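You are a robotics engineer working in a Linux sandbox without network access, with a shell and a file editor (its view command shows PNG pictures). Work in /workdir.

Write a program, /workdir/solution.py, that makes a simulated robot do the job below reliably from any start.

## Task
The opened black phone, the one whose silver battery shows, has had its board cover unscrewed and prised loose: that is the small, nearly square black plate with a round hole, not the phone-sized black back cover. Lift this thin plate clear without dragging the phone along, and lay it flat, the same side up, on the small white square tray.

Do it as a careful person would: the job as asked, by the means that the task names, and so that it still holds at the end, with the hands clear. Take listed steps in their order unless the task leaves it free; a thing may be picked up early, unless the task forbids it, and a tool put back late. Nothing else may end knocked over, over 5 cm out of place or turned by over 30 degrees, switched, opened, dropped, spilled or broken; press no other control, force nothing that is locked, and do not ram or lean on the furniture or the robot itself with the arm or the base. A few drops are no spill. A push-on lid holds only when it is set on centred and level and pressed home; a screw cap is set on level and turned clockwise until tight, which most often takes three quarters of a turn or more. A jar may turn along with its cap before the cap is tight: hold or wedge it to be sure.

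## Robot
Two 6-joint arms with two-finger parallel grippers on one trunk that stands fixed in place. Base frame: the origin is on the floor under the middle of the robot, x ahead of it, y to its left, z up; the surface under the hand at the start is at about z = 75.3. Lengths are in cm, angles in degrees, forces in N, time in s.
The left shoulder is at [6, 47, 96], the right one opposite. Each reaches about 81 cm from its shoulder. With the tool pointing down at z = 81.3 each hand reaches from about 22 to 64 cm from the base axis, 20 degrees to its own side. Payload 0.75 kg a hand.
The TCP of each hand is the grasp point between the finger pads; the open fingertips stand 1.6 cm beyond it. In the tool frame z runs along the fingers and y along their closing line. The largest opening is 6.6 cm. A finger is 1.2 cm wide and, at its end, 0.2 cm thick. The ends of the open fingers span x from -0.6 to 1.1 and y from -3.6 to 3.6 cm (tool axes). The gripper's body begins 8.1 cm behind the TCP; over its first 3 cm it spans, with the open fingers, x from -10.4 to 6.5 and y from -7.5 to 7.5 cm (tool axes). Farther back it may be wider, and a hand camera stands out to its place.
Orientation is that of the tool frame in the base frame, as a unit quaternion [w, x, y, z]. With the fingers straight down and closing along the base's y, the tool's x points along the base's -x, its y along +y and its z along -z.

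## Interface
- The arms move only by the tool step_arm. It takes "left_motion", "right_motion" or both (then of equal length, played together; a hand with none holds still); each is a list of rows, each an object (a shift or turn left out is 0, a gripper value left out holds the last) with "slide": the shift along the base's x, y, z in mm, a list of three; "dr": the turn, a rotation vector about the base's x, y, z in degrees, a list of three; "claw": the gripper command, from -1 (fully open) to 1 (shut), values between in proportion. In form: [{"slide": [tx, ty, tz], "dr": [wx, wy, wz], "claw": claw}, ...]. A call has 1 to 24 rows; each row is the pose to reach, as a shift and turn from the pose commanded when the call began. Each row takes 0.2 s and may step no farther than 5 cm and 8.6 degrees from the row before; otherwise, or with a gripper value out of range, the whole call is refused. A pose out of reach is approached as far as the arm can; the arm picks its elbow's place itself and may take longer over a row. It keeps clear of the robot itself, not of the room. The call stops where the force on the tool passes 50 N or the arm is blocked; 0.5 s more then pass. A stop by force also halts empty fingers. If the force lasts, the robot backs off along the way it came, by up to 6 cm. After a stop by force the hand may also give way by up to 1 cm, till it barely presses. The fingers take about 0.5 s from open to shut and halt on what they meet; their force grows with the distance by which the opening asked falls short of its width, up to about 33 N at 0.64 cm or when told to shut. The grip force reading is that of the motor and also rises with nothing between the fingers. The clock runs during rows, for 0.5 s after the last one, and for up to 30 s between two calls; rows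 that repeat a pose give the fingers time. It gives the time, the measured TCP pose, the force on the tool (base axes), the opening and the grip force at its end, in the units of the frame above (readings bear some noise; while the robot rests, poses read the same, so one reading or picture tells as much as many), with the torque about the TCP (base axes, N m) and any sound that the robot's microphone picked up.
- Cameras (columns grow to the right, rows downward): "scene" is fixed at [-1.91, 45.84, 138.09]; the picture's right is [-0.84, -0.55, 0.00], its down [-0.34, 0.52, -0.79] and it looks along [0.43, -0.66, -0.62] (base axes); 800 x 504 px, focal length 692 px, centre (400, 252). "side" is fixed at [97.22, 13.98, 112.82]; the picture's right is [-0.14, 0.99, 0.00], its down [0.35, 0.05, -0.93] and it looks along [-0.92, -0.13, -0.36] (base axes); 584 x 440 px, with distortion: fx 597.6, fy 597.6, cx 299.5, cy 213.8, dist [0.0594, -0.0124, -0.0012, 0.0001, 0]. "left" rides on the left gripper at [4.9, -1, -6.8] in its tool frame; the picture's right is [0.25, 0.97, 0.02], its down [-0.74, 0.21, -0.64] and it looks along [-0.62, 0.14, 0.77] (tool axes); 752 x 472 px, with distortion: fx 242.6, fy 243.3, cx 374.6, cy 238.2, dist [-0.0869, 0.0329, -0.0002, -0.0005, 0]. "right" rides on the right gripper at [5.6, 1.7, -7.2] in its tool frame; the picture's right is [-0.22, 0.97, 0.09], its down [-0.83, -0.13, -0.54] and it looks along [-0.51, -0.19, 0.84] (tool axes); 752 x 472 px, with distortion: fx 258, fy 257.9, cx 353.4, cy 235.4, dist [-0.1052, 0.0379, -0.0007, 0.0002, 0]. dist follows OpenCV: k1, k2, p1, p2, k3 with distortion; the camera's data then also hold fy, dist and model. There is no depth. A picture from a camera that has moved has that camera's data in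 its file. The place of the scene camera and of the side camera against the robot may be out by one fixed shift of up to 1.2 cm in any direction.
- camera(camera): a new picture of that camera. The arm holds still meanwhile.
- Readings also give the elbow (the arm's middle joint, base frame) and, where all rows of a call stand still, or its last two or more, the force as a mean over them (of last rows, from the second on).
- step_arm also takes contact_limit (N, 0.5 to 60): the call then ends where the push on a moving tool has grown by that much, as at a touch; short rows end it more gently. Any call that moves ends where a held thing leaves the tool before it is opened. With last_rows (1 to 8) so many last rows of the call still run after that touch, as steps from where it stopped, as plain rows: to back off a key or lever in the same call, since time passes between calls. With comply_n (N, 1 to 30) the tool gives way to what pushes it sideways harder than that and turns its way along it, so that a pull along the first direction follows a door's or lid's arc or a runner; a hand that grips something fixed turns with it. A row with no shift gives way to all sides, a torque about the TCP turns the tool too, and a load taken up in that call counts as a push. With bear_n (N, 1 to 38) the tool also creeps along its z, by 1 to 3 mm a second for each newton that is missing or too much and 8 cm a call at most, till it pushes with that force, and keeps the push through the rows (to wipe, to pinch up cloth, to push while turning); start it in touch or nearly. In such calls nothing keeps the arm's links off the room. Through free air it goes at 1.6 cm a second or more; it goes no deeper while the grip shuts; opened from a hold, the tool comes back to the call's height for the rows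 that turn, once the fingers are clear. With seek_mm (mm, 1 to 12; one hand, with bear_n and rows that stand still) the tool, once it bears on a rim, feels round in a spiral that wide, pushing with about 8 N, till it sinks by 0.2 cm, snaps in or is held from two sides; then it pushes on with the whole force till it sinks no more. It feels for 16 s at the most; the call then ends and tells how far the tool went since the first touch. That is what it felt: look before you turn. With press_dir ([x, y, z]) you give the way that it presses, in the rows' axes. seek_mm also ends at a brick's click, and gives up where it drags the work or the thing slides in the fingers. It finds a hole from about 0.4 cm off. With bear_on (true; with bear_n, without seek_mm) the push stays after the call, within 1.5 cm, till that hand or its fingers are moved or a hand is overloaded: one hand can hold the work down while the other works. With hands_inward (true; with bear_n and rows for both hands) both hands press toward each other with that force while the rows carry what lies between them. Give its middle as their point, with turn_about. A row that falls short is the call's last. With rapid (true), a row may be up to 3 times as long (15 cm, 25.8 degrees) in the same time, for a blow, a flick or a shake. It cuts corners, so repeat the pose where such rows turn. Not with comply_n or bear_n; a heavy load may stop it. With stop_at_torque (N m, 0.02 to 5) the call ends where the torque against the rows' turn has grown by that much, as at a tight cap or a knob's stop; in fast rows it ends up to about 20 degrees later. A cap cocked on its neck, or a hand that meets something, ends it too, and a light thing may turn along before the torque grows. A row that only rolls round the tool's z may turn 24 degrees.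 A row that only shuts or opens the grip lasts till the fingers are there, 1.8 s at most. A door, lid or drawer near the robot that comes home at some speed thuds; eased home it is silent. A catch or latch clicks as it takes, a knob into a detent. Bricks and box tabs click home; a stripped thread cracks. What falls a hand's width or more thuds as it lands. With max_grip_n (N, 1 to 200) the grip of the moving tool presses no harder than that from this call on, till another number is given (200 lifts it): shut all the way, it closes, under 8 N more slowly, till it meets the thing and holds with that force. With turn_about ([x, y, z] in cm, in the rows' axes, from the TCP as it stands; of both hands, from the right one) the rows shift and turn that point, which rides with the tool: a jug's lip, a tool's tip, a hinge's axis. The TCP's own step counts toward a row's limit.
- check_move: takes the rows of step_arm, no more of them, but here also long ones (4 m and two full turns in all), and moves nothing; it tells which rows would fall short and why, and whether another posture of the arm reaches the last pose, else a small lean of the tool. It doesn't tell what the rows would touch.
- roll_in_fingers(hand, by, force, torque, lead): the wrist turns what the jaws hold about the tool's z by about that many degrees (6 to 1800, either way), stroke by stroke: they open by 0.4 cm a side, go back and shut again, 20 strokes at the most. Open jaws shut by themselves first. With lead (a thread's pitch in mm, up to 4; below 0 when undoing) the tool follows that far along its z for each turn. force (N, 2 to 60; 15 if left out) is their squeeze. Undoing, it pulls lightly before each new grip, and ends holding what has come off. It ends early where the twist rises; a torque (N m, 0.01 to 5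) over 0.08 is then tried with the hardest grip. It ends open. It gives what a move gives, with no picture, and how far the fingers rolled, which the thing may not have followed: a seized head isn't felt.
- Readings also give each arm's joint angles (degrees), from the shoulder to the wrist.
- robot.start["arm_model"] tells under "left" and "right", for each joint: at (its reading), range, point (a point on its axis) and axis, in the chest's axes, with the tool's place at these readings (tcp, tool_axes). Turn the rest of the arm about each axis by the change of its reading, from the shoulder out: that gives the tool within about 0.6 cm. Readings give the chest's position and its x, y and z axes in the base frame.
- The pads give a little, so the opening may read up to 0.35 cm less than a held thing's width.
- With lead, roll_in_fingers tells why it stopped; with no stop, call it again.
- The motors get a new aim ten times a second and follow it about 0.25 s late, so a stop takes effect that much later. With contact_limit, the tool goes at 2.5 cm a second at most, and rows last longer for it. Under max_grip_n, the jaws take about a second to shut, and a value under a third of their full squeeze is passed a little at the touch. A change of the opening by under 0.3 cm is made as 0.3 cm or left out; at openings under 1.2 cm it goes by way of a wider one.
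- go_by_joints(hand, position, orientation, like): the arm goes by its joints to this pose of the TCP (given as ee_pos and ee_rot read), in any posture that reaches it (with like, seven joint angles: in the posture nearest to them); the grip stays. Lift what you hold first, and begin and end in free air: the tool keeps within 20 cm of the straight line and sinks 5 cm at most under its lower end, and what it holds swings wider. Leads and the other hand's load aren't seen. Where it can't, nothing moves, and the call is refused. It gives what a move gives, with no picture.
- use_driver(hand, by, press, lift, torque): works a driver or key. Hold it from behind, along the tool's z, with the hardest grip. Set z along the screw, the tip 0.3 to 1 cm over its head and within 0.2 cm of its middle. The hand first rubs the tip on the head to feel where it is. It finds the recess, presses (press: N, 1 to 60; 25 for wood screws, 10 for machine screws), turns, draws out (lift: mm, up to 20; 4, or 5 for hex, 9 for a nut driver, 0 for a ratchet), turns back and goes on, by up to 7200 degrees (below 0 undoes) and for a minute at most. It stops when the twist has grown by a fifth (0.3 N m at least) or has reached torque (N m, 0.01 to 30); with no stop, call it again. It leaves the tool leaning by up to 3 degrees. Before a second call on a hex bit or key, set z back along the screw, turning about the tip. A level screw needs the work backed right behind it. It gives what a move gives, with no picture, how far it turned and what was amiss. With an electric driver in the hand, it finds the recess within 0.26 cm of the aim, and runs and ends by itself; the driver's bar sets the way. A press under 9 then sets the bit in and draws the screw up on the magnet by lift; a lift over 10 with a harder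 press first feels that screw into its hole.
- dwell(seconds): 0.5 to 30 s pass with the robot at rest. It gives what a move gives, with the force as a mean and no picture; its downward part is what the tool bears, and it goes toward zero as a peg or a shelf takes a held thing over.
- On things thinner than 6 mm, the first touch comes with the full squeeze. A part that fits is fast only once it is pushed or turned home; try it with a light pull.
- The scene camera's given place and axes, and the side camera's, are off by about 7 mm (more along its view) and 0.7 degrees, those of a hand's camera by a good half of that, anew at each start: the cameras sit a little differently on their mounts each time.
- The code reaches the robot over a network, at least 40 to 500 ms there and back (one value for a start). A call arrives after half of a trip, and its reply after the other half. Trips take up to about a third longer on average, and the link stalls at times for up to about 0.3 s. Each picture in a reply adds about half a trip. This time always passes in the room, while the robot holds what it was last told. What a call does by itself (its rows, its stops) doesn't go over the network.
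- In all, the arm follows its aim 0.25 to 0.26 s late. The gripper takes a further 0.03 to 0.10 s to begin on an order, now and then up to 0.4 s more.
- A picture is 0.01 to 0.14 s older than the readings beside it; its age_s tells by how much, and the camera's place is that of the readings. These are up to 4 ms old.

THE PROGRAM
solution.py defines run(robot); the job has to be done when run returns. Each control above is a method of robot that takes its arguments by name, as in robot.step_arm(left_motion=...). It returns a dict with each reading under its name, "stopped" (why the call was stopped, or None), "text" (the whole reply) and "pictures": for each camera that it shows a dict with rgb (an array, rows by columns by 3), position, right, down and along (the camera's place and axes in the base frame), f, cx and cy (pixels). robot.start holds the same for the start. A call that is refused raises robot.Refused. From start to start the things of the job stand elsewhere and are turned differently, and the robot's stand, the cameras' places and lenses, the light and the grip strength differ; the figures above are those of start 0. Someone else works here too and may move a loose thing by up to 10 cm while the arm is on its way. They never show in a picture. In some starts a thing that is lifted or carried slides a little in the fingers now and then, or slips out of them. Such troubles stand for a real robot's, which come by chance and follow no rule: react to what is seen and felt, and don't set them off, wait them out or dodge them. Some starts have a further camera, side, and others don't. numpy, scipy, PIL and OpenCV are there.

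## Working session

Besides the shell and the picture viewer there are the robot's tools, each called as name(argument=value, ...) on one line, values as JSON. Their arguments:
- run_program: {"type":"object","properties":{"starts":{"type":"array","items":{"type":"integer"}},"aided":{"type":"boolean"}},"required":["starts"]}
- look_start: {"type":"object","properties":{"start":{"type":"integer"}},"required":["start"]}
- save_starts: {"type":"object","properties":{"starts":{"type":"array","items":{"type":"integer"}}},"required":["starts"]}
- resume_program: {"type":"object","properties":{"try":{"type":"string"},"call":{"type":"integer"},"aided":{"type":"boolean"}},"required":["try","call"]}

Start 0 reads:
clock: 0.0
left_ee_pos: [40.91, 22.09, 100.85]
left_ee_rot: [-0.006, 0.0, 1.0, 0.003]
left_contact_force: [0.2, -0.3, 1.0]
left_ft_torque: [0.0, 0.02, 0.03]
left_grip_width: 6.6
left_grip_force: 0.1
left_joint angles: [35.4, 14.5, 0.0, 80.7, 0.1, 85.5, 35.4]
left_elbow: [16.8, 39.28, 123.49]
right_ee_pos: [39.19, -14.59, 93.5]
right_ee_rot: [-0.004, 0.0, 1.0, -0.005]
right_contact_force: [-0.4, -1.2, -1.2]
right_ft_torque: [0.08, -0.04, -0.01]
right_grip_width: 6.6
right_grip_force: 0.2
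right_joint angles: [44.3, 23.9, 0.0, 80.6, -0.1, 76.3, 44.3]
right_elbow: [18.6, -34.71, 121.0]
chest position: [0.01, 0.02, 95.99]
chest axes: [[1.0, 0.0003, 0.0], [-0.0003, 1.0, 0.0], [0.0, 0.0, 1.0]]
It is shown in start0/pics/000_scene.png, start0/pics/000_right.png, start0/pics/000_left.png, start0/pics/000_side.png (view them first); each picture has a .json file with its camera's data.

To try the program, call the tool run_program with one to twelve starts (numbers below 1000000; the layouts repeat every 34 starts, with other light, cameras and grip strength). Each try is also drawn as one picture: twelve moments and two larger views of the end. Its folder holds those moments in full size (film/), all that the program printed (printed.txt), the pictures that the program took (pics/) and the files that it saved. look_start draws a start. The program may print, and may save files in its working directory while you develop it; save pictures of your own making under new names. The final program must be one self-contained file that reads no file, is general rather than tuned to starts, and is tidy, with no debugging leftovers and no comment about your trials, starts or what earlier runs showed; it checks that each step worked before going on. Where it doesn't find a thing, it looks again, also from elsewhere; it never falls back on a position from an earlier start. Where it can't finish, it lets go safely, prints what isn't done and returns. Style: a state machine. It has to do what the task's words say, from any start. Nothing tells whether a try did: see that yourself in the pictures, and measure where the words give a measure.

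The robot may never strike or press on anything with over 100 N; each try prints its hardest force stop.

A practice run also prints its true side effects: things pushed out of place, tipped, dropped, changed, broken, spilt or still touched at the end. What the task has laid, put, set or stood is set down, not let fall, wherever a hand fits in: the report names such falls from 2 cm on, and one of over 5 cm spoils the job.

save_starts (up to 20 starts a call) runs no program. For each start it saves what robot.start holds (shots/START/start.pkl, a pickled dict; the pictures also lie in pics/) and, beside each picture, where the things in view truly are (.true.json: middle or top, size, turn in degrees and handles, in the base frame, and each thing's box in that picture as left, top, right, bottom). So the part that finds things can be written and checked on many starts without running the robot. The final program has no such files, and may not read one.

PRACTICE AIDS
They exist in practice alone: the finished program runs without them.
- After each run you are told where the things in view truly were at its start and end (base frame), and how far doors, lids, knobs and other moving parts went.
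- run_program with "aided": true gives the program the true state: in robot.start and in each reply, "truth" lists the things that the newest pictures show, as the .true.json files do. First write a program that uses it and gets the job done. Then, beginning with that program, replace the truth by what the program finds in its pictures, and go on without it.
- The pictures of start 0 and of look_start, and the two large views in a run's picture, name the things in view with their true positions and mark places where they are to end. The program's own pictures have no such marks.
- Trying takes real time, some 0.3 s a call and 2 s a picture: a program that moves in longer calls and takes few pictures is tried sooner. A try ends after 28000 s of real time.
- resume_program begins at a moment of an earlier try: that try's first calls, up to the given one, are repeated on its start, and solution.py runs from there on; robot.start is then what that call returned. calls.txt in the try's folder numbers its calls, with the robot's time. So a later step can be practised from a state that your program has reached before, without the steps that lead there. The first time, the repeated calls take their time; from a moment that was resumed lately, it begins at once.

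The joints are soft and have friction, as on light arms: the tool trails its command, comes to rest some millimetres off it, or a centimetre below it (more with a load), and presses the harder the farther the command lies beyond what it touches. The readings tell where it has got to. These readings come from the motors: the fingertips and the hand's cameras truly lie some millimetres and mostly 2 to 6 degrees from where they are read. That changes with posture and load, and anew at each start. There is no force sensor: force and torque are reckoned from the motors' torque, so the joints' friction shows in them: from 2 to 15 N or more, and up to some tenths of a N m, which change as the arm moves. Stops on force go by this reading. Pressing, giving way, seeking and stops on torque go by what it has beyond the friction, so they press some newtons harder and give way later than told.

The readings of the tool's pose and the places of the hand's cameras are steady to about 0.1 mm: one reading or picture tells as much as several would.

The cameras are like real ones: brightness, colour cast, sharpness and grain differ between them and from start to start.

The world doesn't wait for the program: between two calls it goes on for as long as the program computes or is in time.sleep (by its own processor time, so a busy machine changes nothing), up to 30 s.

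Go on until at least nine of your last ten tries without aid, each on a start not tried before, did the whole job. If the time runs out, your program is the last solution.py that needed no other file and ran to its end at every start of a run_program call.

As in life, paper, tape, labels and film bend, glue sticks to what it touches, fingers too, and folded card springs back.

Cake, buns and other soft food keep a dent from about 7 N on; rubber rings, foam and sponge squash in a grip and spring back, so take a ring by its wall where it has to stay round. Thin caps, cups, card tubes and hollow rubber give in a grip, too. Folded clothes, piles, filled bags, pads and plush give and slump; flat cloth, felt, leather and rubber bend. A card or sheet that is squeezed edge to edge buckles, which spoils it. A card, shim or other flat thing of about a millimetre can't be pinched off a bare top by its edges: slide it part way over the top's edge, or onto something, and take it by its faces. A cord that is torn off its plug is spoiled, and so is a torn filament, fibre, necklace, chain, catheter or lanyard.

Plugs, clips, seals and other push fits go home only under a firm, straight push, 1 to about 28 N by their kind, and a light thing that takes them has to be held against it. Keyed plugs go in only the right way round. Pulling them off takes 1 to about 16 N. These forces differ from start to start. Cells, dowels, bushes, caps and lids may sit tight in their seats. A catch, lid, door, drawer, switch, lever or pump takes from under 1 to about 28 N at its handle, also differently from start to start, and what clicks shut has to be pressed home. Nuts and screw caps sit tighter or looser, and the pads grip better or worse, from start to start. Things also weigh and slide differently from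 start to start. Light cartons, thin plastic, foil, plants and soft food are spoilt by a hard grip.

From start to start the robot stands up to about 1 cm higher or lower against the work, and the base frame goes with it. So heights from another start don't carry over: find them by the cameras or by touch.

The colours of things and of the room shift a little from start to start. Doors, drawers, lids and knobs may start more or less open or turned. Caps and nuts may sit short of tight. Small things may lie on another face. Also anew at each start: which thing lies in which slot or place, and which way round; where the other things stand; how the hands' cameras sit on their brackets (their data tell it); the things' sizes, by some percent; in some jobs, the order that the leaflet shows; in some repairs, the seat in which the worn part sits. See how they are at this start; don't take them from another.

```bash
cd /workdir && ls -laR . | head -50 && for f in start0/pics/*.json; do echo $f; cat $f; echo; done; nproc; free -g; python3 -c "import cv2, scipy, numpy; print(cv2.__version__, scipy.__version__, numpy.__version__)"
```

```text
.:
total 16
drwxr-xr-x  4 agent agent 4096 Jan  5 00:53 .
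drwxr-xr-x 22 root  root  4096 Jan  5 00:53 ..
drwxr-xr-x  2 agent agent 4096 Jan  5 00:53 pics
drwxr-xr-x  3 agent agent 4096 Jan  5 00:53 start0

./pics:
total 8
drwxr-xr-x 2 agent agent 4096 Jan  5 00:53 .
drwxr-xr-x 4 agent agent 4096 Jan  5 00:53 ..

./start0:
total 12
drwxr-xr-x 3 agent agent 4096 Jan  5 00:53 .
drwxr-xr-x 4 agent agent 4096 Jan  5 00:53 ..
drwxr-xr-x 2 agent agent 4096 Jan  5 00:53 pics

./start0/pics:
total 1892
drwxr-xr-x 2 agent agent   4096 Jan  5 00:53 .
drwxr-xr-x 3 agent agent   4096 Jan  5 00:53 ..
-rw-r--r-- 1 agent agent    276 Jan  1  1970 000_left.json
-rw-r--r-- 1 agent agent 556784 Jan  1  1970 000_left.png
-rw-r--r-- 1 agent agent    278 Jan  1  1970 000_right.json
-rw-r--r-- 1 agent agent 434739 Jan  1  1970 000_right.png
-rw-r--r-- 1 agent agent    195 Jan  1  1970 000_scene.json
-rw-r--r-- 1 agent agent 594206 Jan  1  1970 000_scene.png
-rw-r--r-- 1 agent agent    274 Jan  1  1970 000_side.json
-rw-r--r-- 1 agent agent 315420 Jan  1  1970 000_side.png
start0/pics/000_left.json
{"position": [36.06, 21.08, 107.85], "right": [-0.2522, 0.9675, -0.0136], "down": [0.7509, 0.2045, 0.628], "along": [0.6104, 0.1482, -0.7782], "f": 242.6, "cx": 374.6, "cy": 238.2, "fy": 243.3, "dist": [-0.0869, 0.0329, -0.0002, -0.0005, 0], "model": "radial", "age_s": 0.108}
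start0/pics/000_right.json
{"position": [33.63, -12.88, 100.82], "right": [0.2147, 0.9715, -0.1003], "down": [0.8358, -0.1297, 0.5334], "along": [0.5052, -0.1983, -0.8399], "f": 258.0, "cx": 353.4, "cy": 235.4, "fy": 257.9, "dist": [-0.1052, 0.0379, -0.0007, 0.0002, 0], "model": "radial", "age_s": 0.095}
start0/pics/000_scene.json
{"position": [-1.91, 45.84, 138.09], "right": [-0.8358, -0.5491, 0.0], "down": [-0.3388, 0.5156, -0.787], "along": [0.4321, -0.6578, -0.617], "f": 692.4, "cx": 400.0, "cy": 252.0, "age_s": 0.112}
start0/pics/000_side.json
{"position": [97.22, 13.98, 112.82], "right": [-0.1439, 0.9896, 0.0], "down": [0.3542, 0.0515, -0.9338], "along": [-0.924, -0.1344, -0.3579], "f": 597.6, "cx": 299.5, "cy": 213.8, "fy": 597.6, "dist": [0.0594, -0.0124, -0.0012, 0.0001, 0], "model": "radial", "age_s": 0.116}
2
               total        used        free      shared  buff/cache   available
Mem:               3           0           3           0           0           3
Swap:              0           0           0
4.12.0 1.16.1 2.3.5
```

View /workdir/start0/pics/000_scene.png

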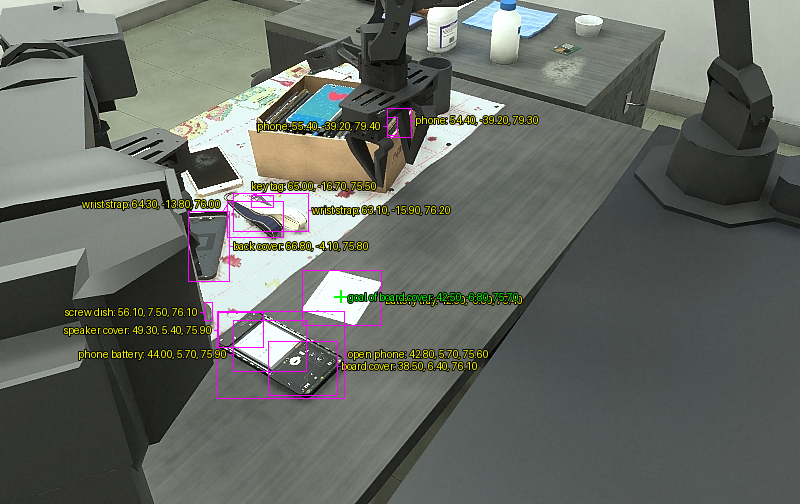

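View /workdir/start0/pics/000_right.png

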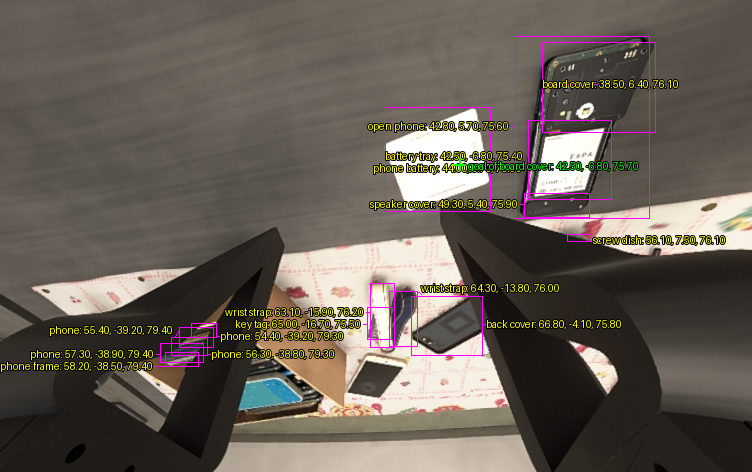

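View /workdir/start0/pics/000_left.png

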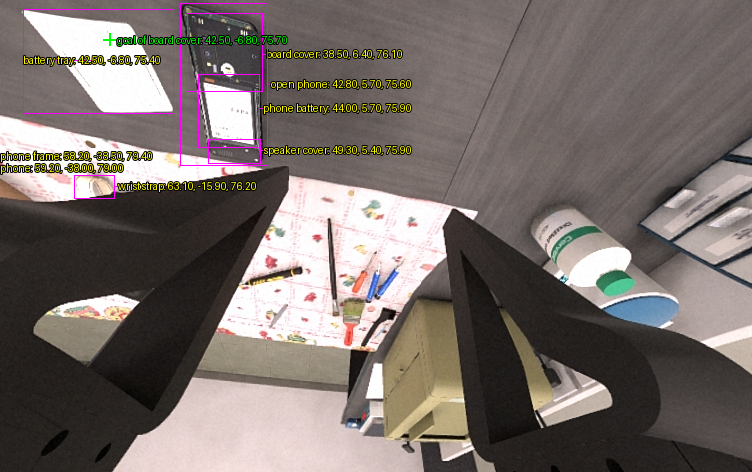

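View /workdir/start0/pics/000_side.png

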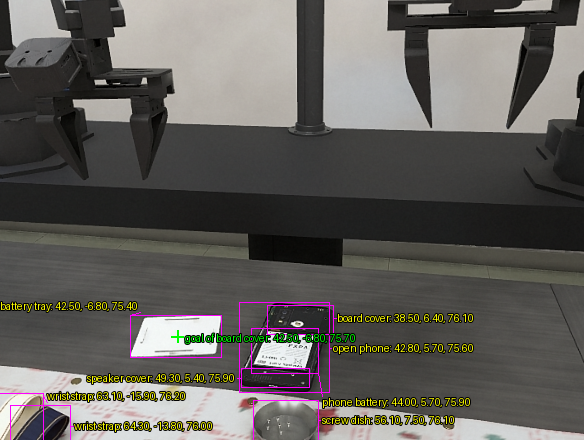

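save_starts(starts=[0,1,2,3,4,5,6,7,8,9,10,11,12,13,14,15,16,17,18,19])

```text
shots/0: start.pkl, pics/000_scene.true.json, pics/000_right.true.json, pics/000_left.true.json, pics/000_side.true.json
shots/1: start.pkl, pics/000_scene.true.json, pics/000_right.true.json, pics/000_left.true.json, pics/000_side.true.json
shots/2: start.pkl, pics/000_scene.true.json, pics/000_right.true.json, pics/000_left.true.json, pics/000_side.true.json
shots/3: start.pkl, pics/000_scene.true.json, pics/000_right.true.json, pics/000_left.true.json, pics/000_side.true.json
shots/4: start.pkl, pics/000_scene.true.json, pics/000_right.true.json, pics/000_left.true.json, pics/000_side.true.json
shots/5: start.pkl, pics/000_scene.true.json, pics/000_right.true.json, pics/000_left.true.json, pics/000_side.true.json
shots/6: start.pkl, pics/000_scene.true.json, pics/000_right.true.json, pics/000_left.true.json, pics/000_side.true.json
shots/7: start.pkl, pics/000_scene.true.json, pics/000_right.true.json, pics/000_left.true.json, pics/000_side.true.json
shots/8: start.pkl, pics/000_scene.true.json, pics/000_right.true.json, pics/000_left.true.json, pics/000_side.true.json
shots/9: start.pkl, pics/000_scene.true.json, pics/000_right.true.json, pics/000_left.true.json, pics/000_side.true.json
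shots/10: start.pkl, pics/000_scene.true.json, pics/000_right.true.json, pics/000_left.true.json, pics/000_side.true.json
shots/11: start.pkl, pics/000_scene.true.json, pics/000_right.true.json, pics/000_left.true.json, pics/000_side.true.json
shots/12: start.pkl, pics/000_scene.true.json, pics/000_right.true.json, pics/000_left.true.json, pics/000_side.true.json
shots/13: start.pkl, pics/000_scene.true.json, pics/000_right.true.json, pics/000_left.true.json, pics/000_side.true.json
shots/14: start.pkl, pics/000_scene.true.json, pics/000_right.true.json, pics/000_left.true.json, pics/000_side.true.json
shots/15: start.pkl, pics/000_scene.true.json, pics/000_right.true.json, pics/000_left.true.json, pics/000_side.true.json
shots/16: start.pkl, pics/000_scene.true.json, pics/000_right.true.json, pics/000_left.true.json, pics/000_side.true.json
shots/17: start.pkl, pics/000_scene.true.json, pics/000_right.true.json, pics/000_left.true.json, pics/000_side.true.json
shots/18: start.pkl, pics/000_scene.true.json, pics/000_right.true.json, pics/000_left.true.json, pics/000_side.true.json
shots/19: start.pkl, pics/000_scene.true.json, pics/000_right.true.json, pics/000_left.true.json, pics/000_side.true.json
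```

```bash
cd /workdir && ls -R shots/0; cat shots/0/pics/000_scene.true.json; echo; python3 -c "
import pickle
d=pickle.load(open('shots/0/start.pkl','rb'))
for k,v in d.items():
    if k=='pictures':
        for c,p in v.items():
            print(c,{a:(b.shape if a=='rgb' else b) for a,b in p.items()})
    else: print(k,v)
"
```

```text
shots/0:
pics
start.pkl

shots/0/pics:
000_left.json
000_left.png
000_left.true.json
000_right.json
000_right.png
000_right.true.json
000_scene.json
000_scene.png
000_scene.true.json
000_side.json
000_side.png
000_side.true.json
{"time_s": 0.0, "things": [{"name": "board cover", "centre": [38.5, 6.4, 76.1], "size": [6.7, 5.3, 0.2], "yaw": 88.0, "tilt": 1, "foot_top_z": [75.9, 76.2], "box": [268, 341, 337, 395]}, {"name": "battery tray", "centre": [42.5, -6.8, 75.4], "size": [7.8, 8.9, 0.3], "yaw": 11.0, "tilt": 0, "foot_top_z": [75.3, 75.6], "box": [302, 270, 381, 325]}, {"name": "open phone", "centre": [42.8, 5.7, 75.6], "size": [7.2, 15.2, 0.7], "yaw": 88.0, "tilt": 0, "foot_top_z": [75.3, 75.9], "box": [217, 311, 344, 398]}, {"name": "phone battery", "centre": [44.0, 5.7, 75.9], "size": [5.8, 7.8, 0.4], "yaw": 88.0, "tilt": 0, "foot_top_z": [75.7, 76.0], "box": [233, 320, 306, 371]}, {"name": "speaker cover", "centre": [49.3, 5.4, 75.9], "size": [6.5, 1.8, 0.1], "yaw": 88.0, "tilt": 0, "foot_top_z": [75.9, 76.0], "box": [218, 312, 263, 347]}, {"name": "wrist strap", "centre": [63.1, -15.9, 76.2], "corners": [[56.1, -16.5, 76.8], [70.3, -17.5, 76.1], [70.4, -15.5, 76.1], [56.2, -14.5, 76.8]], "top_z": 77.9, "own_corners": [[70.3, -17.5, 76.1], [70.4, -15.5, 76.1], [70.4, -15.5, 75.9], [70.3, -17.5, 75.9]], "lies_open": 0.54, "box": [233, 193, 308, 231]}, {"name": "wrist strap", "centre": [64.3, -13.8, 76.0], "corners": [[57.9, -13.1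, 76.7], [70.4, -16.8, 75.5], [71.1, -14.7, 75.6], [58.3, -10.9, 76.8]], "top_z": 78.1, "own_corners": [[70.4, -16.8, 75.6], [71.1, -14.7, 75.6], [71.0, -14.7, 75.5], [70.4, -16.8, 75.5]], "lies_open": 0.61, "box": [227, 201, 283, 237]}, {"name": "key tag", "centre": [65.0, -16.7, 75.5], "moves": "turns", "axis": [0.45, -0.89, 0.0], "pivot": [68.4, -18.5, 75.5], "now": -0.3, "shut_open": [-85.0, 85.0], "box": [251, 195, 273, 207]}, {"name": "screw dish", "centre": [56.1, 7.5, 76.1], "size": [5.6, 5.5, 1.3], "yaw": 110.0, "tilt": 0, "foot_top_z": [75.4, 76.7], "box": [204, 302, 212, 320]}, {"name": "phone", "centre": [54.4, -39.2, 79.3], "size": [7.3, 15.0, 1.0], "yaw": 165.0, "tilt": 90, "foot_top_z": [75.6, 82.9], "box": [387, 108, 411, 137]}, {"name": "phone", "centre": [55.4, -39.2, 79.4], "size": [7.5, 15.7, 1.0], "yaw": 165.0, "tilt": 90, "foot_top_z": [75.6, 83.1], "box": [387, 117, 397, 135]}, {"name": "phone", "centre": [56.3, -38.8, 79.3], "size": [7.4, 15.5, 0.9], "yaw": 162.0, "tilt": 90, "foot_top_z": [75.6, 83.0]}, {"name": "phone", "centre": [57.3, -38.9, 79.4], "size": [7.5, 15.8, 1.0], "yaw": 156.0, "tilt": 90, "foot_top_z": [75.6, 83.1]}, {"name": "phone frame", "centre": [58.2, -38.5, 79.4], "size": [7.6, 15.5, 0.9], "yaw": 156.0, "tilt": 90, "foot_top_z": [75.6, 83.3]}, {"name": "phone", "centre": [59.2, -38.0, 79.0], "size": [6.7, 14.6, 1.2], "yaw": 162.0, "tilt": 90, "foot_top_z": [75.6, 82.3]}, {"name": "back cover", "centre": [66.8, -4.1, 75.8], "size": [7.6, 15.7, 0.8], "yaw": -143.0, "tilt": 180, "foot_top_z": [75.4, 76.2], "box": [188, 211, 229, 281]}]}
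stopped None
text clock: 0.0
left_ee_pos: [40.91, 22.09, 100.85]
left_ee_rot: [-0.006, 0.0, 1.0, 0.003]
left_contact_force: [0.2, -0.3, 1.0]
left_ft_torque: [0.0, 0.02, 0.03]
left_grip_width: 6.6
left_grip_force: 0.1
left_joint angles: [35.4, 14.5, 0.0, 80.7, 0.1, 85.5, 35.4]
left_elbow: [16.8, 39.28, 123.49]
right_ee_pos: [39.19, -14.59, 93.5]
right_ee_rot: [-0.004, 0.0, 1.0, -0.005]
right_contact_force: [-0.4, -1.2, -1.2]
right_ft_torque: [0.08, -0.04, -0.01]
right_grip_width: 6.6
right_grip_force: 0.2
right_joint angles: [44.3, 23.9, 0.0, 80.6, -0.1, 76.3, 44.3]
right_elbow: [18.6, -34.71, 121.0]
chest position: [0.01, 0.02, 95.99]
chest axes: [[1.0, 0.0003, 0.0], [-0.0003, 1.0, 0.0], [0.0, 0.0, 1.0]]
clock 0.0
left_ee_pos [40.91, 22.09, 100.85]
left_ee_rot [-0.006, 0.0, 1.0, 0.003]
left_contact_force [0.2, -0.3, 1.0]
left_ft_torque [0.0, 0.02, 0.03]
left_grip_width 6.6
left_grip_force 0.1
left_joint angles [35.4, 14.5, 0.0, 80.7, 0.1, 85.5, 35.4]
left_elbow [16.8, 39.28, 123.49]
right_ee_pos [39.19, -14.59, 93.5]
right_ee_rot [-0.004, 0.0, 1.0, -0.005]
right_contact_force [-0.4, -1.2, -1.2]
right_ft_torque [0.08, -0.04, -0.01]
right_grip_width 6.6
right_grip_force 0.2
right_joint angles [44.3, 23.9, 0.0, 80.6, -0.1, 76.3, 44.3]
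right_elbow [18.6, -34.71, 121.0]
chest position [0.01, 0.02, 95.99]
chest axes [[1.0, 0.0003, 0.0], [-0.0003, 1.0, 0.0], [0.0, 0.0, 1.0]]
scene {'position': array([ -1.91,  45.84, 138.09]), 'right': array([-0.8358, -0.5491,  0.    ]), 'down': array([-0.3388,  0.5156, -0.787 ]), 'along': array([ 0.4321, -0.6578, -0.617 ]), 'f': 692.4, 'cx': 400.0, 'cy': 252.0, 'age_s': 0.112, 'rgb': (504, 800, 3)}
right {'position': array([ 33.63, -12.88, 100.82]), 'right': array([ 0.2147,  0.9715, -0.1003]), 'down': array([ 0.8358, -0.1297,  0.5334]), 'along': array([ 0.5052, -0.1983, -0.8399]), 'f': 258.0, 'cx': 353.4, 'cy': 235.4, 'fy': 257.9, 'dist': array([-0.1052,  0.0379, -0.0007,  0.0002,  0.    ]), 'model': 'radial', 'age_s': 0.095, 'rgb': (472, 752, 3)}
left {'position': array([ 36.06,  21.08, 107.85]), 'right': array([-0.2522,  0.9675, -0.0136]), 'down': array([0.7509, 0.2045, 0.628 ]), 'along': array([ 0.6104,  0.1482, -0.7782]), 'f': 242.6, 'cx': 374.6, 'cy': 238.2, 'fy': 243.3, 'dist': array([-0.0869,  0.0329, -0.0002, -0.0005,  0.    ]), 'model': 'radial', 'age_s': 0.108, 'rgb': (472, 752, 3)}
side {'position': array([ 97.22,  13.98, 112.82]), 'right': array([-0.1439,  0.9896,  0.    ]), 'down': array([ 0.3542,  0.0515, -0.9338]), 'along': array([-0.924 , -0.1344, -0.3579]), 'f': 597.6, 'cx': 299.5, 'cy': 213.8, 'fy': 597.6, 'dist': array([ 0.0594, -0.0124, -0.0012,  0.0001,  0.    ]), 'model': 'radial', 'age_s': 0.116, 'rgb': (440, 584, 3)}
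arm_model {'left': {'at': [35.43, 14.55, 0.0, 80.69, 0.15, 85.53, 35.37], 'range': [[-175.0, 175.0], [-104.0, 70.0], [0.0, 0.0], [2.0, 178.0], [-175.0, 175.0], [-105.0, 126.0], [-175.0, 175.0]], 'point': [[6.0, 47.0, -4.81], [6.0, 47.0, 0.0], [6.0, 47.0, 0.0], [16.84, 39.29, 27.54], [33.07, 27.75, 25.72], [41.18, 21.97, 24.8], [41.05, 22.03, 14.33]], 'axis': [[0.0, 0.0, -1.0], [0.5797, 0.8148, 0.0], [0.0, 0.0, 0.0], [0.5797, 0.8148, 0.0], [-0.8114, 0.5773, 0.0913], [0.5795, 0.815, -0.0025], [0.0124, -0.0057, 0.9999]], 'slides': [False, False, False, False, False, False, False], 'tcp': [40.94, 22.09, 4.83], 'tool_axes': [[-0.9999, 0.0, 0.0116], [0.0, 1.0, 0.0057], [-0.0116, 0.0057, -0.9999]]}, 'right': {'at': [44.35, 23.94, 0.0, 80.59, -0.06, 76.33, 44.31], 'range': [[-175.0, 175.0], [-104.0, 70.0], [0.0, 0.0], [2.0, 178.0], [-175.0, 175.0], [-105.0, 126.0], [-175.0, 175.0]], 'point': [[6.0, -47.0, -4.8], [6.0, -47.0, 0.0], [6.0, -47.0, 0.0], [18.6, -34.69, 25.0], [32.44, -21.15, 19.98], [39.36, -14.39, 17.48], [39.26, -14.5, 7.0]], 'axis': [[0.0, 0.0, 1.0], [-0.699, 0.7151, 0.0], [0.0, 0.0, 0.0], [-0.699, 0.7151, 0.0], [0.6922, 0.6767, -0.2509], [-0.6992, 0.7149, -0.0011], [-0.01, -0.0113, -0.9999]], 'slides': [False, False, False, False, False, False, False], 'tcp': [39.17, -14.61, -2.5], 'tool_axes': [[-1.0, -0.0001, 0.0092], [-0.0002, 0.9999, -0.0113], [-0.0092, -0.0113, -0.9999]]}}
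```

save_starts(starts=[20,21,22,23,24,25,26,27,28,29,30,31,32,33,34,35,36,37,38,39])

```text
shots/20: start.pkl, pics/000_scene.true.json, pics/000_right.true.json, pics/000_left.true.json, pics/000_side.true.json
shots/21: start.pkl, pics/000_scene.true.json, pics/000_right.true.json, pics/000_left.true.json, pics/000_side.true.json
shots/22: start.pkl, pics/000_scene.true.json, pics/000_right.true.json, pics/000_left.true.json, pics/000_side.true.json
shots/23: start.pkl, pics/000_scene.true.json, pics/000_right.true.json, pics/000_left.true.json, pics/000_side.true.json
shots/24: start.pkl, pics/000_scene.true.json, pics/000_right.true.json, pics/000_left.true.json, pics/000_side.true.json
shots/25: start.pkl, pics/000_scene.true.json, pics/000_right.true.json, pics/000_left.true.json, pics/000_side.true.json
shots/26: start.pkl, pics/000_scene.true.json, pics/000_right.true.json, pics/000_left.true.json, pics/000_side.true.json
shots/27: start.pkl, pics/000_scene.true.json, pics/000_right.true.json, pics/000_left.true.json, pics/000_side.true.json
shots/28: start.pkl, pics/000_scene.true.json, pics/000_right.true.json, pics/000_left.true.json, pics/000_side.true.json
shots/29: start.pkl, pics/000_scene.true.json, pics/000_right.true.json, pics/000_left.true.json, pics/000_side.true.json
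shots/30: start.pkl, pics/000_scene.true.json, pics/000_right.true.json, pics/000_left.true.json, pics/000_side.true.json
shots/31: start.pkl, pics/000_scene.true.json, pics/000_right.true.json, pics/000_left.true.json, pics/000_side.true.json
shots/32: start.pkl, pics/000_scene.true.json, pics/000_right.true.json, pics/000_left.true.json, pics/000_side.true.json
shots/33: start.pkl, pics/000_scene.true.json, pics/000_right.true.json, pics/000_left.true.json, pics/000_side.true.json
shots/34: start.pkl, pics/000_scene.true.json, pics/000_right.true.json, pics/000_left.true.json, pics/000_side.true.json
shots/35: start.pkl, pics/000_scene.true.json, pics/000_right.true.json, pics/000_left.true.json, pics/000_side.true.json
shots/36: start.pkl, pics/000_scene.true.json, pics/000_right.true.json, pics/000_left.true.json, pics/000_side.true.json
shots/37: start.pkl, pics/000_scene.true.json, pics/000_right.true.json, pics/000_left.true.json, pics/000_side.true.json
shots/38: start.pkl, pics/000_scene.true.json, pics/000_right.true.json, pics/000_left.true.json, pics/000_side.true.json
shots/39: start.pkl, pics/000_scene.true.json, pics/000_right.true.json, pics/000_left.true.json, pics/000_side.true.json
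```

```bash
cd /workdir && cat > tools_tab.py <<'E'
import json,glob,pickle,os,numpy as np
def truth(s):
    T={}
    for f in glob.glob(f'shots/{s}/pics/*.true.json'):
        for t in json.load(open(f))['things']:
            T.setdefault(t['name'],t)
    return T
if __name__=='__main__':
  for s in sorted(int(x) for x in os.listdir('shots')):
    T=truth(s); d=pickle.load(open(f'shots/{s}/start.pkl','rb'))
    o=f'{s:3d} '
    for n in ['board cover','open phone','battery tray']:
        t=T.get(n)
        o+= f"{t['centre']} {t['size']} y{t['yaw']:.0f} t{t['tilt']} {t['foot_top_z']} | " if t else 'None | '
    print(o, 'side' in d['pictures'])
E
python3 tools_tab.py
```

```text
  0 [38.5, 6.4, 76.1] [6.7, 5.3, 0.2] y88 t1 [75.9, 76.2] | [42.8, 5.7, 75.6] [7.2, 15.2, 0.7] y88 t0 [75.3, 75.9] | [42.5, -6.8, 75.4] [7.8, 8.9, 0.3] y11 t0 [75.3, 75.6] |  True
  1 [30.3, 14.5, 76.0] [6.7, 5.3, 0.2] y97 t1 [75.9, 76.2] | [34.6, 14.5, 75.5] [7.2, 15.2, 0.7] y97 t0 [75.2, 75.9] | [30.2, -4.0, 75.4] [7.8, 8.9, 0.3] y-21 t0 [75.2, 75.5] |  True
  2 [37.1, 6.9, 75.3] [6.7, 5.3, 0.2] y91 t1 [75.2, 75.5] | [41.4, 6.4, 74.8] [7.2, 15.2, 0.7] y91 t0 [74.5, 75.2] | [34.0, -13.6, 74.6] [7.8, 8.9, 0.3] y-9 t0 [74.5, 74.8] |  True
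  3 [41.3, 9.3, 76.6] [6.7, 5.3, 0.2] y84 t1 [76.4, 76.7] | [45.5, 8.4, 76.1] [7.2, 15.2, 0.7] y84 t0 [75.7, 76.4] | [36.1, -12.7, 75.9] [7.8, 8.9, 0.3] y113 t0 [75.7, 76.0] |  True
  4 [30.7, 10.2, 76.3] [6.7, 5.3, 0.2] y96 t1 [76.2, 76.5] | [35.0, 10.1, 75.8] [7.2, 15.2, 0.7] y96 t0 [75.5, 76.2] | [34.4, -11.1, 75.6] [7.8, 8.9, 0.3] y132 t0 [75.5, 75.8] |  True
  5 [35.5, 9.3, 76.1] [6.7, 5.3, 0.2] y92 t1 [76.0, 76.3] | [39.9, 8.9, 75.6] [7.2, 15.2, 0.7] y92 t0 [75.3, 76.0] | [43.3, -12.6, 75.5] [7.8, 8.9, 0.3] y-37 t0 [75.3, 75.6] |  True
  6 [28.9, 14.5, 76.2] [6.7, 5.3, 0.2] y93 t1 [76.0, 76.3] | [33.2, 14.3, 75.7] [7.2, 15.2, 0.7] y93 t0 [75.4, 76.0] | [34.8, -2.3, 75.5] [7.8, 8.9, 0.3] y168 t0 [75.4, 75.7] |  True
  7 [33.7, 16.8, 76.0] [6.7, 5.3, 0.2] y96 t1 [75.9, 76.2] | [38.0, 16.7, 75.5] [7.2, 15.2, 0.7] y96 t0 [75.2, 75.9] | [46.3, -16.2, 75.4] [7.8, 8.9, 0.3] y159 t1 [75.2, 75.6] |  True
  8 [36.5, 11.9, 74.8] [6.7, 5.3, 0.2] y95 t1 [74.7, 75.0] | [40.8, 11.7, 74.4] [7.2, 15.2, 0.7] y95 t0 [74.0, 74.7] | [30.6, -10.7, 74.2] [7.8, 8.9, 0.3] y-68 t0 [74.0, 74.3] |  True
  9 [30.0, 14.2, 76.2] [6.7, 5.3, 0.2] y93 t1 [76.1, 76.3] | None | [28.5, 1.0, 75.5] [7.8, 8.9, 0.3] y4 t0 [75.4, 75.7] |  True
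 10 [29.1, 12.6, 74.8] [6.7, 5.3, 0.2] y89 t1 [74.6, 74.9] | [33.4, 12.0, 74.3] [7.2, 15.2, 0.7] y89 t0 [73.9, 74.6] | [30.1, -10.2, 74.1] [7.8, 8.9, 0.3] y-14 t0 [73.9, 74.2] |  True
 11 [31.2, 2.8, 76.2] [6.7, 5.3, 0.2] y88 t1 [76.1, 76.4] | [35.5, 2.1, 75.7] [7.2, 15.2, 0.7] y88 t0 [75.4, 76.1] | [37.1, -29.0, 75.6] [7.8, 8.9, 0.3] y-98 t0 [75.4, 75.7] |  True
 12 [31.9, 12.8, 75.0] [6.7, 5.3, 0.2] y89 t1 [74.9, 75.2] | [36.2, 12.2, 74.6] [7.2, 15.2, 0.7] y89 t0 [74.2, 74.9] | [29.9, -10.7, 74.4] [7.8, 8.9, 0.3] y123 t0 [74.2, 74.5] |  True
 13 [32.2, 6.5, 75.5] [6.7, 5.3, 0.2] y91 t1 [75.4, 75.7] | [36.5, 6.1, 75.1] [7.2, 15.2, 0.7] y91 t0 [74.7, 75.4] | [40.2, -19.4, 74.9] [7.8, 8.9, 0.3] y142 t1 [74.7, 75.1] |  True
 14 [43.5, 3.4, 76.7] [6.7, 5.3, 0.2] y85 t1 [76.5, 76.8] | [47.7, 2.5, 76.2] [7.2, 15.2, 0.7] y85 t0 [75.8, 76.5] | [41.3, -8.2, 76.0] [7.8, 8.9, 0.3] y-136 t0 [75.8, 76.1] |  True
 15 [34.9, 3.6, 76.3] [6.7, 5.3, 0.2] y89 t1 [76.2, 76.4] | [39.2, 3.0, 75.8] [7.2, 15.2, 0.7] y89 t0 [75.5, 76.2] | [36.3, -17.9, 75.6] [7.8, 8.9, 0.3] y-69 t0 [75.5, 75.8] |  True
 16 [58.8, -53.6, 76.7] [6.7, 5.3, 0.2] y38 t1 [76.5, 76.8] | None | [32.6, -76.5, 76.0] [7.8, 8.9, 0.3] y-96 t0 [75.8, 76.1] |  True
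 17 [34.0, 14.0, 76.5] [6.7, 5.3, 0.2] y91 t1 [76.3, 76.6] | [38.4, 13.5, 76.0] [7.2, 15.2, 0.7] y91 t0 [75.7, 76.3] | [39.5, -16.2, 75.8] [7.8, 8.9, 0.3] y-169 t0 [75.7, 76.0] |  True
 18 [33.8, 14.5, 75.1] [6.7, 5.3, 0.2] y94 t1 [75.0, 75.3] | [38.2, 14.3, 74.6] [7.2, 15.2, 0.7] y94 t0 [74.3, 75.0] | [30.0, -9.9, 74.4] [7.8, 8.9, 0.3] y1 t0 [74.3, 74.6] |  True
 19 [34.7, 10.6, 75.6] [6.7, 5.3, 0.2] y92 t1 [75.5, 75.8] | [39.0, 10.3, 75.1] [7.2, 15.2, 0.7] y92 t0 [74.8, 75.5] | [29.9, -4.0, 74.9] [7.8, 8.9, 0.3] y72 t0 [74.8, 75.1] |  True
 20 [31.5, 12.2, 75.8] [6.7, 5.3, 0.2] y89 t1 [75.6, 75.9] | [35.8, 11.6, 75.3] [7.2, 15.2, 0.7] y89 t0 [75.0, 75.6] | [24.1, -16.1, 75.1] [7.8, 8.9, 0.3] y39 t0 [75.0, 75.3] |  True
 21 [42.4, 9.7, 76.7] [6.7, 5.3, 0.2] y84 t1 [76.5, 76.8] | [46.6, 8.7, 76.2] [7.2, 15.2, 0.7] y84 t0 [75.9, 76.5] | [46.6, -16.8, 76.0] [7.8, 8.9, 0.3] y-40 t0 [75.9, 76.2] |  True
 22 [31.2, 9.9, 75.2] [6.7, 5.3, 0.2] y85 t1 [75.0, 75.3] | [35.5, 9.0, 74.7] [7.2, 15.2, 0.7] y85 t0 [74.3, 75.0] | [37.4, -1.1, 74.5] [7.8, 8.9, 0.3] y178 t0 [74.3, 74.6] |  True
 23 [30.1, 2.0, 75.9] [6.7, 5.3, 0.2] y83 t1 [75.8, 76.1] | [34.3, 0.9, 75.4] [7.2, 15.2, 0.7] y83 t0 [75.1, 75.8] | [30.6, -31.0, 75.2] [7.8, 8.9, 0.3] y-49 t0 [75.1, 75.4] |  True
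 24 [35.2, 6.7, 76.1] [6.7, 5.3, 0.2] y85 t1 [76.0, 76.3] | [39.4, 5.8, 75.6] [7.2, 15.2, 0.7] y85 t0 [75.3, 76.0] | [41.7, -10.1, 75.5] [7.8, 8.9, 0.3] y105 t1 [75.3, 75.7] |  True
 25 [44.9, 6.8, 75.5] [6.7, 5.3, 0.2] y86 t1 [75.4, 75.6] | [49.2, 6.0, 75.0] [7.2, 15.2, 0.7] y86 t0 [74.7, 75.4] | [35.6, -5.7, 74.8] [7.8, 8.9, 0.3] y124 t0 [74.7, 75.0] |  True
 26 [30.8, 8.0, 75.7] [6.7, 5.3, 0.2] y95 t1 [75.6, 75.9] | [35.2, 7.9, 75.3] [7.2, 15.2, 0.7] y95 t0 [74.9, 75.6] | [25.1, -12.2, 75.1] [7.8, 8.9, 0.3] y137 t0 [74.9, 75.2] |  True
 27 [29.5, 7.1, 75.5] [6.7, 5.3, 0.2] y91 t1 [75.4, 75.6] | [33.8, 6.7, 75.0] [7.2, 15.2, 0.7] y91 t0 [74.7, 75.4] | [35.5, -26.4, 74.8] [7.8, 8.9, 0.3] y94 t0 [74.7, 75.0] |  True
 28 [29.5, 8.7, 74.8] [6.7, 5.3, 0.2] y90 t1 [74.7, 75.0] | [33.8, 8.2, 74.4] [7.2, 15.2, 0.7] y90 t0 [74.0, 74.7] | [25.1, -10.4, 74.2] [7.8, 8.9, 0.3] y-72 t0 [74.0, 74.3] |  True
 29 [33.1, 5.6, 75.4] [6.7, 5.3, 0.2] y87 t1 [75.3, 75.6] | [37.4, 4.9, 75.0] [7.2, 15.2, 0.7] y87 t0 [74.6, 75.3] | [24.4, -9.5, 74.8] [7.8, 8.9, 0.3] y-100 t0 [74.6, 74.9] |  True
 30 [37.6, 5.4, 76.4] [6.7, 5.3, 0.2] y89 t1 [76.3, 76.6] | [41.9, 4.8, 75.9] [7.2, 15.2, 0.7] y89 t0 [75.6, 76.3] | [29.3, -7.2, 75.7] [7.8, 8.9, 0.3] y147 t0 [75.6, 75.9] |  True
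 31 [46.9, 8.3, 76.6] [6.7, 5.3, 0.2] y86 t1 [76.5, 76.8] | [51.2, 7.5, 76.1] [7.2, 15.2, 0.7] y86 t0 [75.8, 76.5] | [44.4, -12.5, 76.0] [7.8, 8.9, 0.3] y45 t0 [75.8, 76.1] |  True
 32 [33.3, 4.0, 75.3] [6.7, 5.3, 0.2] y89 t1 [75.2, 75.5] | [37.5, 3.4, 74.9] [7.2, 15.2, 0.7] y89 t0 [74.5, 75.2] | [29.8, -8.3, 74.7] [7.8, 8.9, 0.3] y-2 t0 [74.5, 74.8] |  True
 33 [41.7, 9.0, 75.5] [6.7, 5.3, 0.2] y86 t1 [75.4, 75.7] | [46.0, 8.2, 75.0] [7.2, 15.2, 0.7] y86 t0 [74.7, 75.4] | [32.8, -9.6, 74.8] [7.8, 8.9, 0.3] y-143 t0 [74.7, 75.0] |  True
 34 [38.5, 6.4, 76.1] [6.7, 5.3, 0.2] y88 t1 [75.9, 76.2] | [42.8, 5.7, 75.6] [7.2, 15.2, 0.7] y88 t0 [75.3, 75.9] | [42.5, -6.8, 75.4] [7.8, 8.9, 0.3] y11 t0 [75.3, 75.6] |  True
 35 [30.3, 14.5, 76.0] [6.7, 5.3, 0.2] y97 t1 [75.9, 76.2] | [34.6, 14.5, 75.5] [7.2, 15.2, 0.7] y97 t0 [75.2, 75.9] | [30.2, -4.0, 75.4] [7.8, 8.9, 0.3] y-21 t0 [75.2, 75.5] |  True
 36 [37.1, 6.9, 75.3] [6.7, 5.3, 0.2] y91 t1 [75.2, 75.5] | [41.4, 6.4, 74.8] [7.2, 15.2, 0.7] y91 t0 [74.5, 75.2] | [34.0, -13.6, 74.6] [7.8, 8.9, 0.3] y-9 t0 [74.5, 74.8] |  True
 37 [41.3, 9.3, 76.6] [6.7, 5.3, 0.2] y84 t1 [76.4, 76.7] | [45.5, 8.4, 76.1] [7.2, 15.2, 0.7] y84 t0 [75.7, 76.4] | [36.1, -12.7, 75.9] [7.8, 8.9, 0.3] y113 t0 [75.7, 76.0] |  True
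 38 [30.7, 10.2, 76.3] [6.7, 5.3, 0.2] y96 t1 [76.2, 76.5] | [35.0, 10.1, 75.8] [7.2, 15.2, 0.7] y96 t0 [75.5, 76.2] | [34.4, -11.1, 75.6] [7.8, 8.9, 0.3] y132 t0 [75.5, 75.8] |  True
 39 [35.5, 9.3, 76.1] [6.7, 5.3, 0.2] y92 t1 [76.0, 76.3] | [39.9, 8.9, 75.6] [7.2, 15.2, 0.7] y92 t0 [75.3, 76.0] | [43.3, -12.6, 75.5] [7.8, 8.9, 0.3] y-37 t0 [75.3, 75.6] |  True
```

```bash
cd /workdir && mkdir -p v && python3 -c "
import cv2,numpy as np
def sheet(ss,cam,name,cols=3,sc=0.8):
    ims=[]
    for s in ss:
        im=cv2.imread(f'shots/{s}/pics/000_{cam}.png'); 
        im=cv2.resize(im,(int(800*sc),int(504*sc)),interpolation=cv2.INTER_AREA); cv2.putText(im,str(s),(10,30),0,1,(0,0,255),2); ims.append(im)
    rows=[np.hstack(ims[i:i+cols]) for i in range(0,len(ims),cols)]
    cv2.imwrite(name,np.vstack(rows))
sheet([1,2,3,7,9,11,16,23,31],'scene','v/s1.png')
ims=[cv2.resize(cv2.imread(f'shots/16/pics/000_{c}.png'),(752,472)) for c in ['scene','side','left','right']]
cv2.imwrite('v/s16.png',np.vstack([np.hstack(ims[:2]),np.hstack(ims[2:])]))
import pickle
for s in range(40):
    d=pickle.load(open(f'shots/{s}/start.pkl','rb'))
    P=d['pictures']
    print(s,d['left_ee_pos'],d['right_ee_pos'],P['scene']['position'],P['scene']['f'],P['scene']['rgb'].shape[:2],P['side']['position'],P['side']['rgb'].shape[:2],P['left']['f'],P['right']['f'],P['left']['rgb'].shape[:2])
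"
```

```text
0 [40.91, 22.09, 100.85] [39.19, -14.59, 93.5] [ -1.91  45.84 138.09] 692.4 (504, 800) [ 97.22  13.98 112.82] (440, 584) 242.6 258.0 (472, 752)
1 [39.53, 23.28, 95.6] [28.42, -5.36, 90.85] [ 70.91 -13.64 134.92] 657.8 (504, 800) [ 20.4   69.84 112.69] (440, 584) 229.2 256.6 (472, 752)
2 [38.57, 15.99, 92.95] [45.01, -24.04, 92.79] [ 93.52  57.61 142.87] 692.4 (504, 800) [ 95.42   4.17 102.5 ] (440, 584) 244.1 199.4 (472, 752)
3 [37.79, 17.92, 99.66] [41.32, -23.74, 94.83] [ 78.12   1.92 138.57] 692.4 (504, 800) [-15.06 -53.12 108.94] (440, 584) 234.9 258.2 (472, 752)
4 [38.89, 15.3, 97.62] [37.88, -17.65, 97.95] [ 72.66   7.74 138.56] 692.4 (504, 800) [-17.08  46.26 117.14] (440, 584) 225.3 217.5 (472, 752)
5 [32.46, 14.32, 100.52] [36.58, -20.24, 99.78] [112.44 -28.43 153.37] 692.4 (504, 800) [ 47.15  61.41 116.29] (440, 584) 236.8 228.6 (472, 752)
6 [36.72, 20.02, 97.45] [34.9, -5.73, 96.18] [-12.88  28.91 146.  ] 692.4 (504, 800) [ 80.15 -73.77 126.88] (440, 584) 245.9 269.5 (472, 752)
7 [33.58, 11.1, 98.06] [33.43, -11.62, 102.21] [ 76.3   26.77 143.43] 692.4 (504, 800) [ 46.08 -75.29 101.03] (440, 584) 255.3 250.7 (472, 752)
8 [38.59, 16.12, 97.06] [37.04, -19.42, 99.36] [-11.89 -47.16 129.4 ] 692.4 (504, 800) [ 90.33 -12.68  98.85] (440, 584) 218.2 231.4 (472, 752)
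9 [44.62, 29.89, 101.31] [40.45, -10.27, 94.53] [ 73.21  11.84 146.22] 692.4 (504, 800) [100.97 -60.43 125.15] (440, 584) 199.9 294.5 (472, 752)
10 [39.06, 14.92, 96.5] [38.18, -16.93, 98.27] [ 99.47 -16.22 154.76] 692.4 (504, 800) [ 77.61  36.43 101.11] (440, 584) 223.1 206.5 (472, 752)
11 [35.36, -0.44, 95.91] [34.27, -34.3, 104.0] [ 65.59  19.19 144.99] 692.4 (504, 800) [127.48  22.4  108.17] (440, 584) 273.4 246.7 (472, 752)
12 [39.28, 14.2, 92.8] [32.07, -15.01, 100.93] [ 64.18 -38.63 128.23] 647.0 (504, 800) [ 29.11  97.67 124.64] (440, 584) 234.0 201.9 (472, 752)
13 [34.72, 6.83, 96.74] [38.82, -22.6, 102.72] [ 79.34  15.39 135.83] 692.4 (504, 800) [  4.94 -72.   116.23] (440, 584) 224.5 265.7 (472, 752)
14 [38.16, 17.04, 93.95] [38.43, -16.5, 97.15] [ 73.84  28.57 137.93] 692.4 (504, 800) [ -8.31  49.88 115.16] (440, 584) 221.5 181.1 (472, 752)
15 [35.13, 4.17, 97.66] [42.43, -34.64, 98.31] [ 67.42 -41.1  142.79] 638.1 (504, 800) [ 96.3   -3.64 104.82] (440, 584) 218.8 207.8 (472, 752)
16 [28.81, -1.74, 91.35] [17.33, -81.06, 98.69] [ 68.93 -91.04 153.32] 676.8 (504, 800) [109.21 -36.67 119.63] (440, 584) 218.8 216.8 (472, 752)
17 [34.02, 9.71, 102.15] [43.64, -24.44, 98.99] [ 99.08  37.54 157.51] 692.4 (504, 800) [-20.23  47.4  108.82] (440, 584) 327.9 215.8 (472, 752)
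18 [38.8, 15.66, 98.01] [34.28, -8.51, 96.82] [-12.1  -42.54 128.28] 692.4 (504, 800) [ 62.71 -90.87 110.13] (440, 584) 216.2 226.2 (472, 752)
19 [39.68, 22.5, 93.49] [32.9, -13.19, 101.85] [ 63.69  10.1  144.33] 692.4 (504, 800) [ 16.1   71.08 104.55] (440, 584) 231.3 231.2 (472, 752)
20 [34.22, 9.05, 99.25] [37.58, -18.28, 97.99] [ 64.27   7.62 141.74] 644.9 (504, 800) [ 67.92 -48.55 108.97] (440, 584) 207.3 214.7 (472, 752)
21 [38.27, 16.85, 96.15] [32.39, -14.12, 103.47] [ 94.36   9.   133.89] 692.4 (504, 800) [-18.78 -46.97 114.36] (440, 584) 234.2 226.8 (472, 752)
22 [37.83, 26.16, 102.36] [28.44, -5.5, 101.01] [ 79.29   3.31 134.29] 692.0 (504, 800) [ 51.12 -52.98 105.33] (440, 584) 239.4 217.9 (472, 752)
23 [29.03, 0.21, 103.62] [27.01, -36.33, 96.33] [ 55.25  37.   136.11] 692.4 (504, 800) [118.35  19.27 132.93] (440, 584) 238.5 214.8 (472, 752)
24 [38.79, 15.66, 97.26] [36.51, -20.45, 103.6] [  5.06  36.59 145.02] 692.4 (504, 800) [119.94 -32.75 132.97] (440, 584) 225.7 249.3 (472, 752)
25 [36.59, 20.17, 94.4] [32.57, -13.87, 99.42] [-11.16  44.65 124.77] 692.4 (504, 800) [ 86.26 -23.19 114.22] (440, 584) 226.2 238.0 (472, 752)
26 [33.85, 10.24, 98.11] [37.83, -17.74, 95.68] [ 57.09   1.7  144.71] 668.3 (504, 800) [ 56.12 -58.82 100.99] (440, 584) 241.7 238.4 (472, 752)
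27 [35.31, 2.14, 97.25] [37.88, -31.12, 99.04] [-25.81 -36.78 138.97] 692.4 (504, 800) [ 78.36  38.92 106.72] (440, 584) 250.4 194.3 (472, 752)
28 [40.49, 20.39, 94.76] [36.91, -19.56, 95.57] [ 61.35  -3.61 148.21] 692.4 (504, 800) [ 23.42  70.74 103.43] (440, 584) 241.3 227.8 (472, 752)
29 [32.9, 13.11, 99.61] [42.4, -24.91, 100.3] [ 76.89 -36.59 126.46] 692.4 (504, 800) [ 21.25 -75.8  109.01] (440, 584) 229.1 230.8 (472, 752)
30 [37.71, 17.99, 98.13] [39.09, -14.88, 96.63] [ -3.73 -27.   146.13] 692.4 (504, 800) [ 87.9   -1.91 107.24] (440, 584) 213.0 261.9 (472, 752)
31 [33.18, 12.35, 104.48] [39.15, -14.52, 94.26] [ 60.7  -57.45 125.06] 645.6 (504, 800) [ 71.77  54.57 104.95] (440, 584) 213.5 230.1 (472, 752)
32 [34.02, 9.76, 101.47] [38.42, -23.84, 93.83] [ -5.55 -40.78 141.27] 692.4 (504, 800) [ 81.8   18.15 107.54] (440, 584) 244.9 239.4 (472, 752)
33 [33.58, 11.35, 101.66] [36.64, -20.14, 103.44] [ 67.67  39.15 123.16] 689.0 (504, 800) [120.11  -2.07 131.08] (440, 584) 249.0 231.9 (472, 752)
34 [38.33, 16.63, 97.33] [37.37, -18.77, 95.99] [ 82.94   4.49 134.  ] 692.4 (504, 800) [ 53.63 -63.72 100.57] (440, 584) 216.1 240.1 (472, 752)
35 [45.34, 31.56, 101.45] [34.54, -7.64, 98.79] [ -8.71 -36.2  138.41] 692.4 (504, 800) [ 99.22   5.2  102.43] (440, 584) 201.1 257.6 (472, 752)
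36 [40.66, 9.46, 96.04] [32.26, -14.49, 100.14] [-11.28 -36.72 137.15] 692.4 (504, 800) [ 50.83 -64.32 107.74] (440, 584) 270.2 233.7 (472, 752)
37 [33.89, 10.43, 102.22] [31.82, -15.54, 102.05] [ 58.11  43.11 134.49] 692.4 (504, 800) [ 95.56   1.45 105.15] (440, 584) 232.9 225.2 (472, 752)
38 [38.57, 16.11, 98.49] [38.91, -15.21, 96.45] [7.4950e+01 7.0000e-02 1.3817e+02] 692.4 (504, 800) [-17.07  52.35 108.3 ] (440, 584) 236.1 197.7 (472, 752)
39 [37.75, 18.15, 100.67] [31.98, -15.13, 103.81] [113.51  -9.35 158.58] 692.4 (504, 800) [ 91.22  35.71 106.8 ] (440, 584) 234.6 206.7 (472, 752)
```

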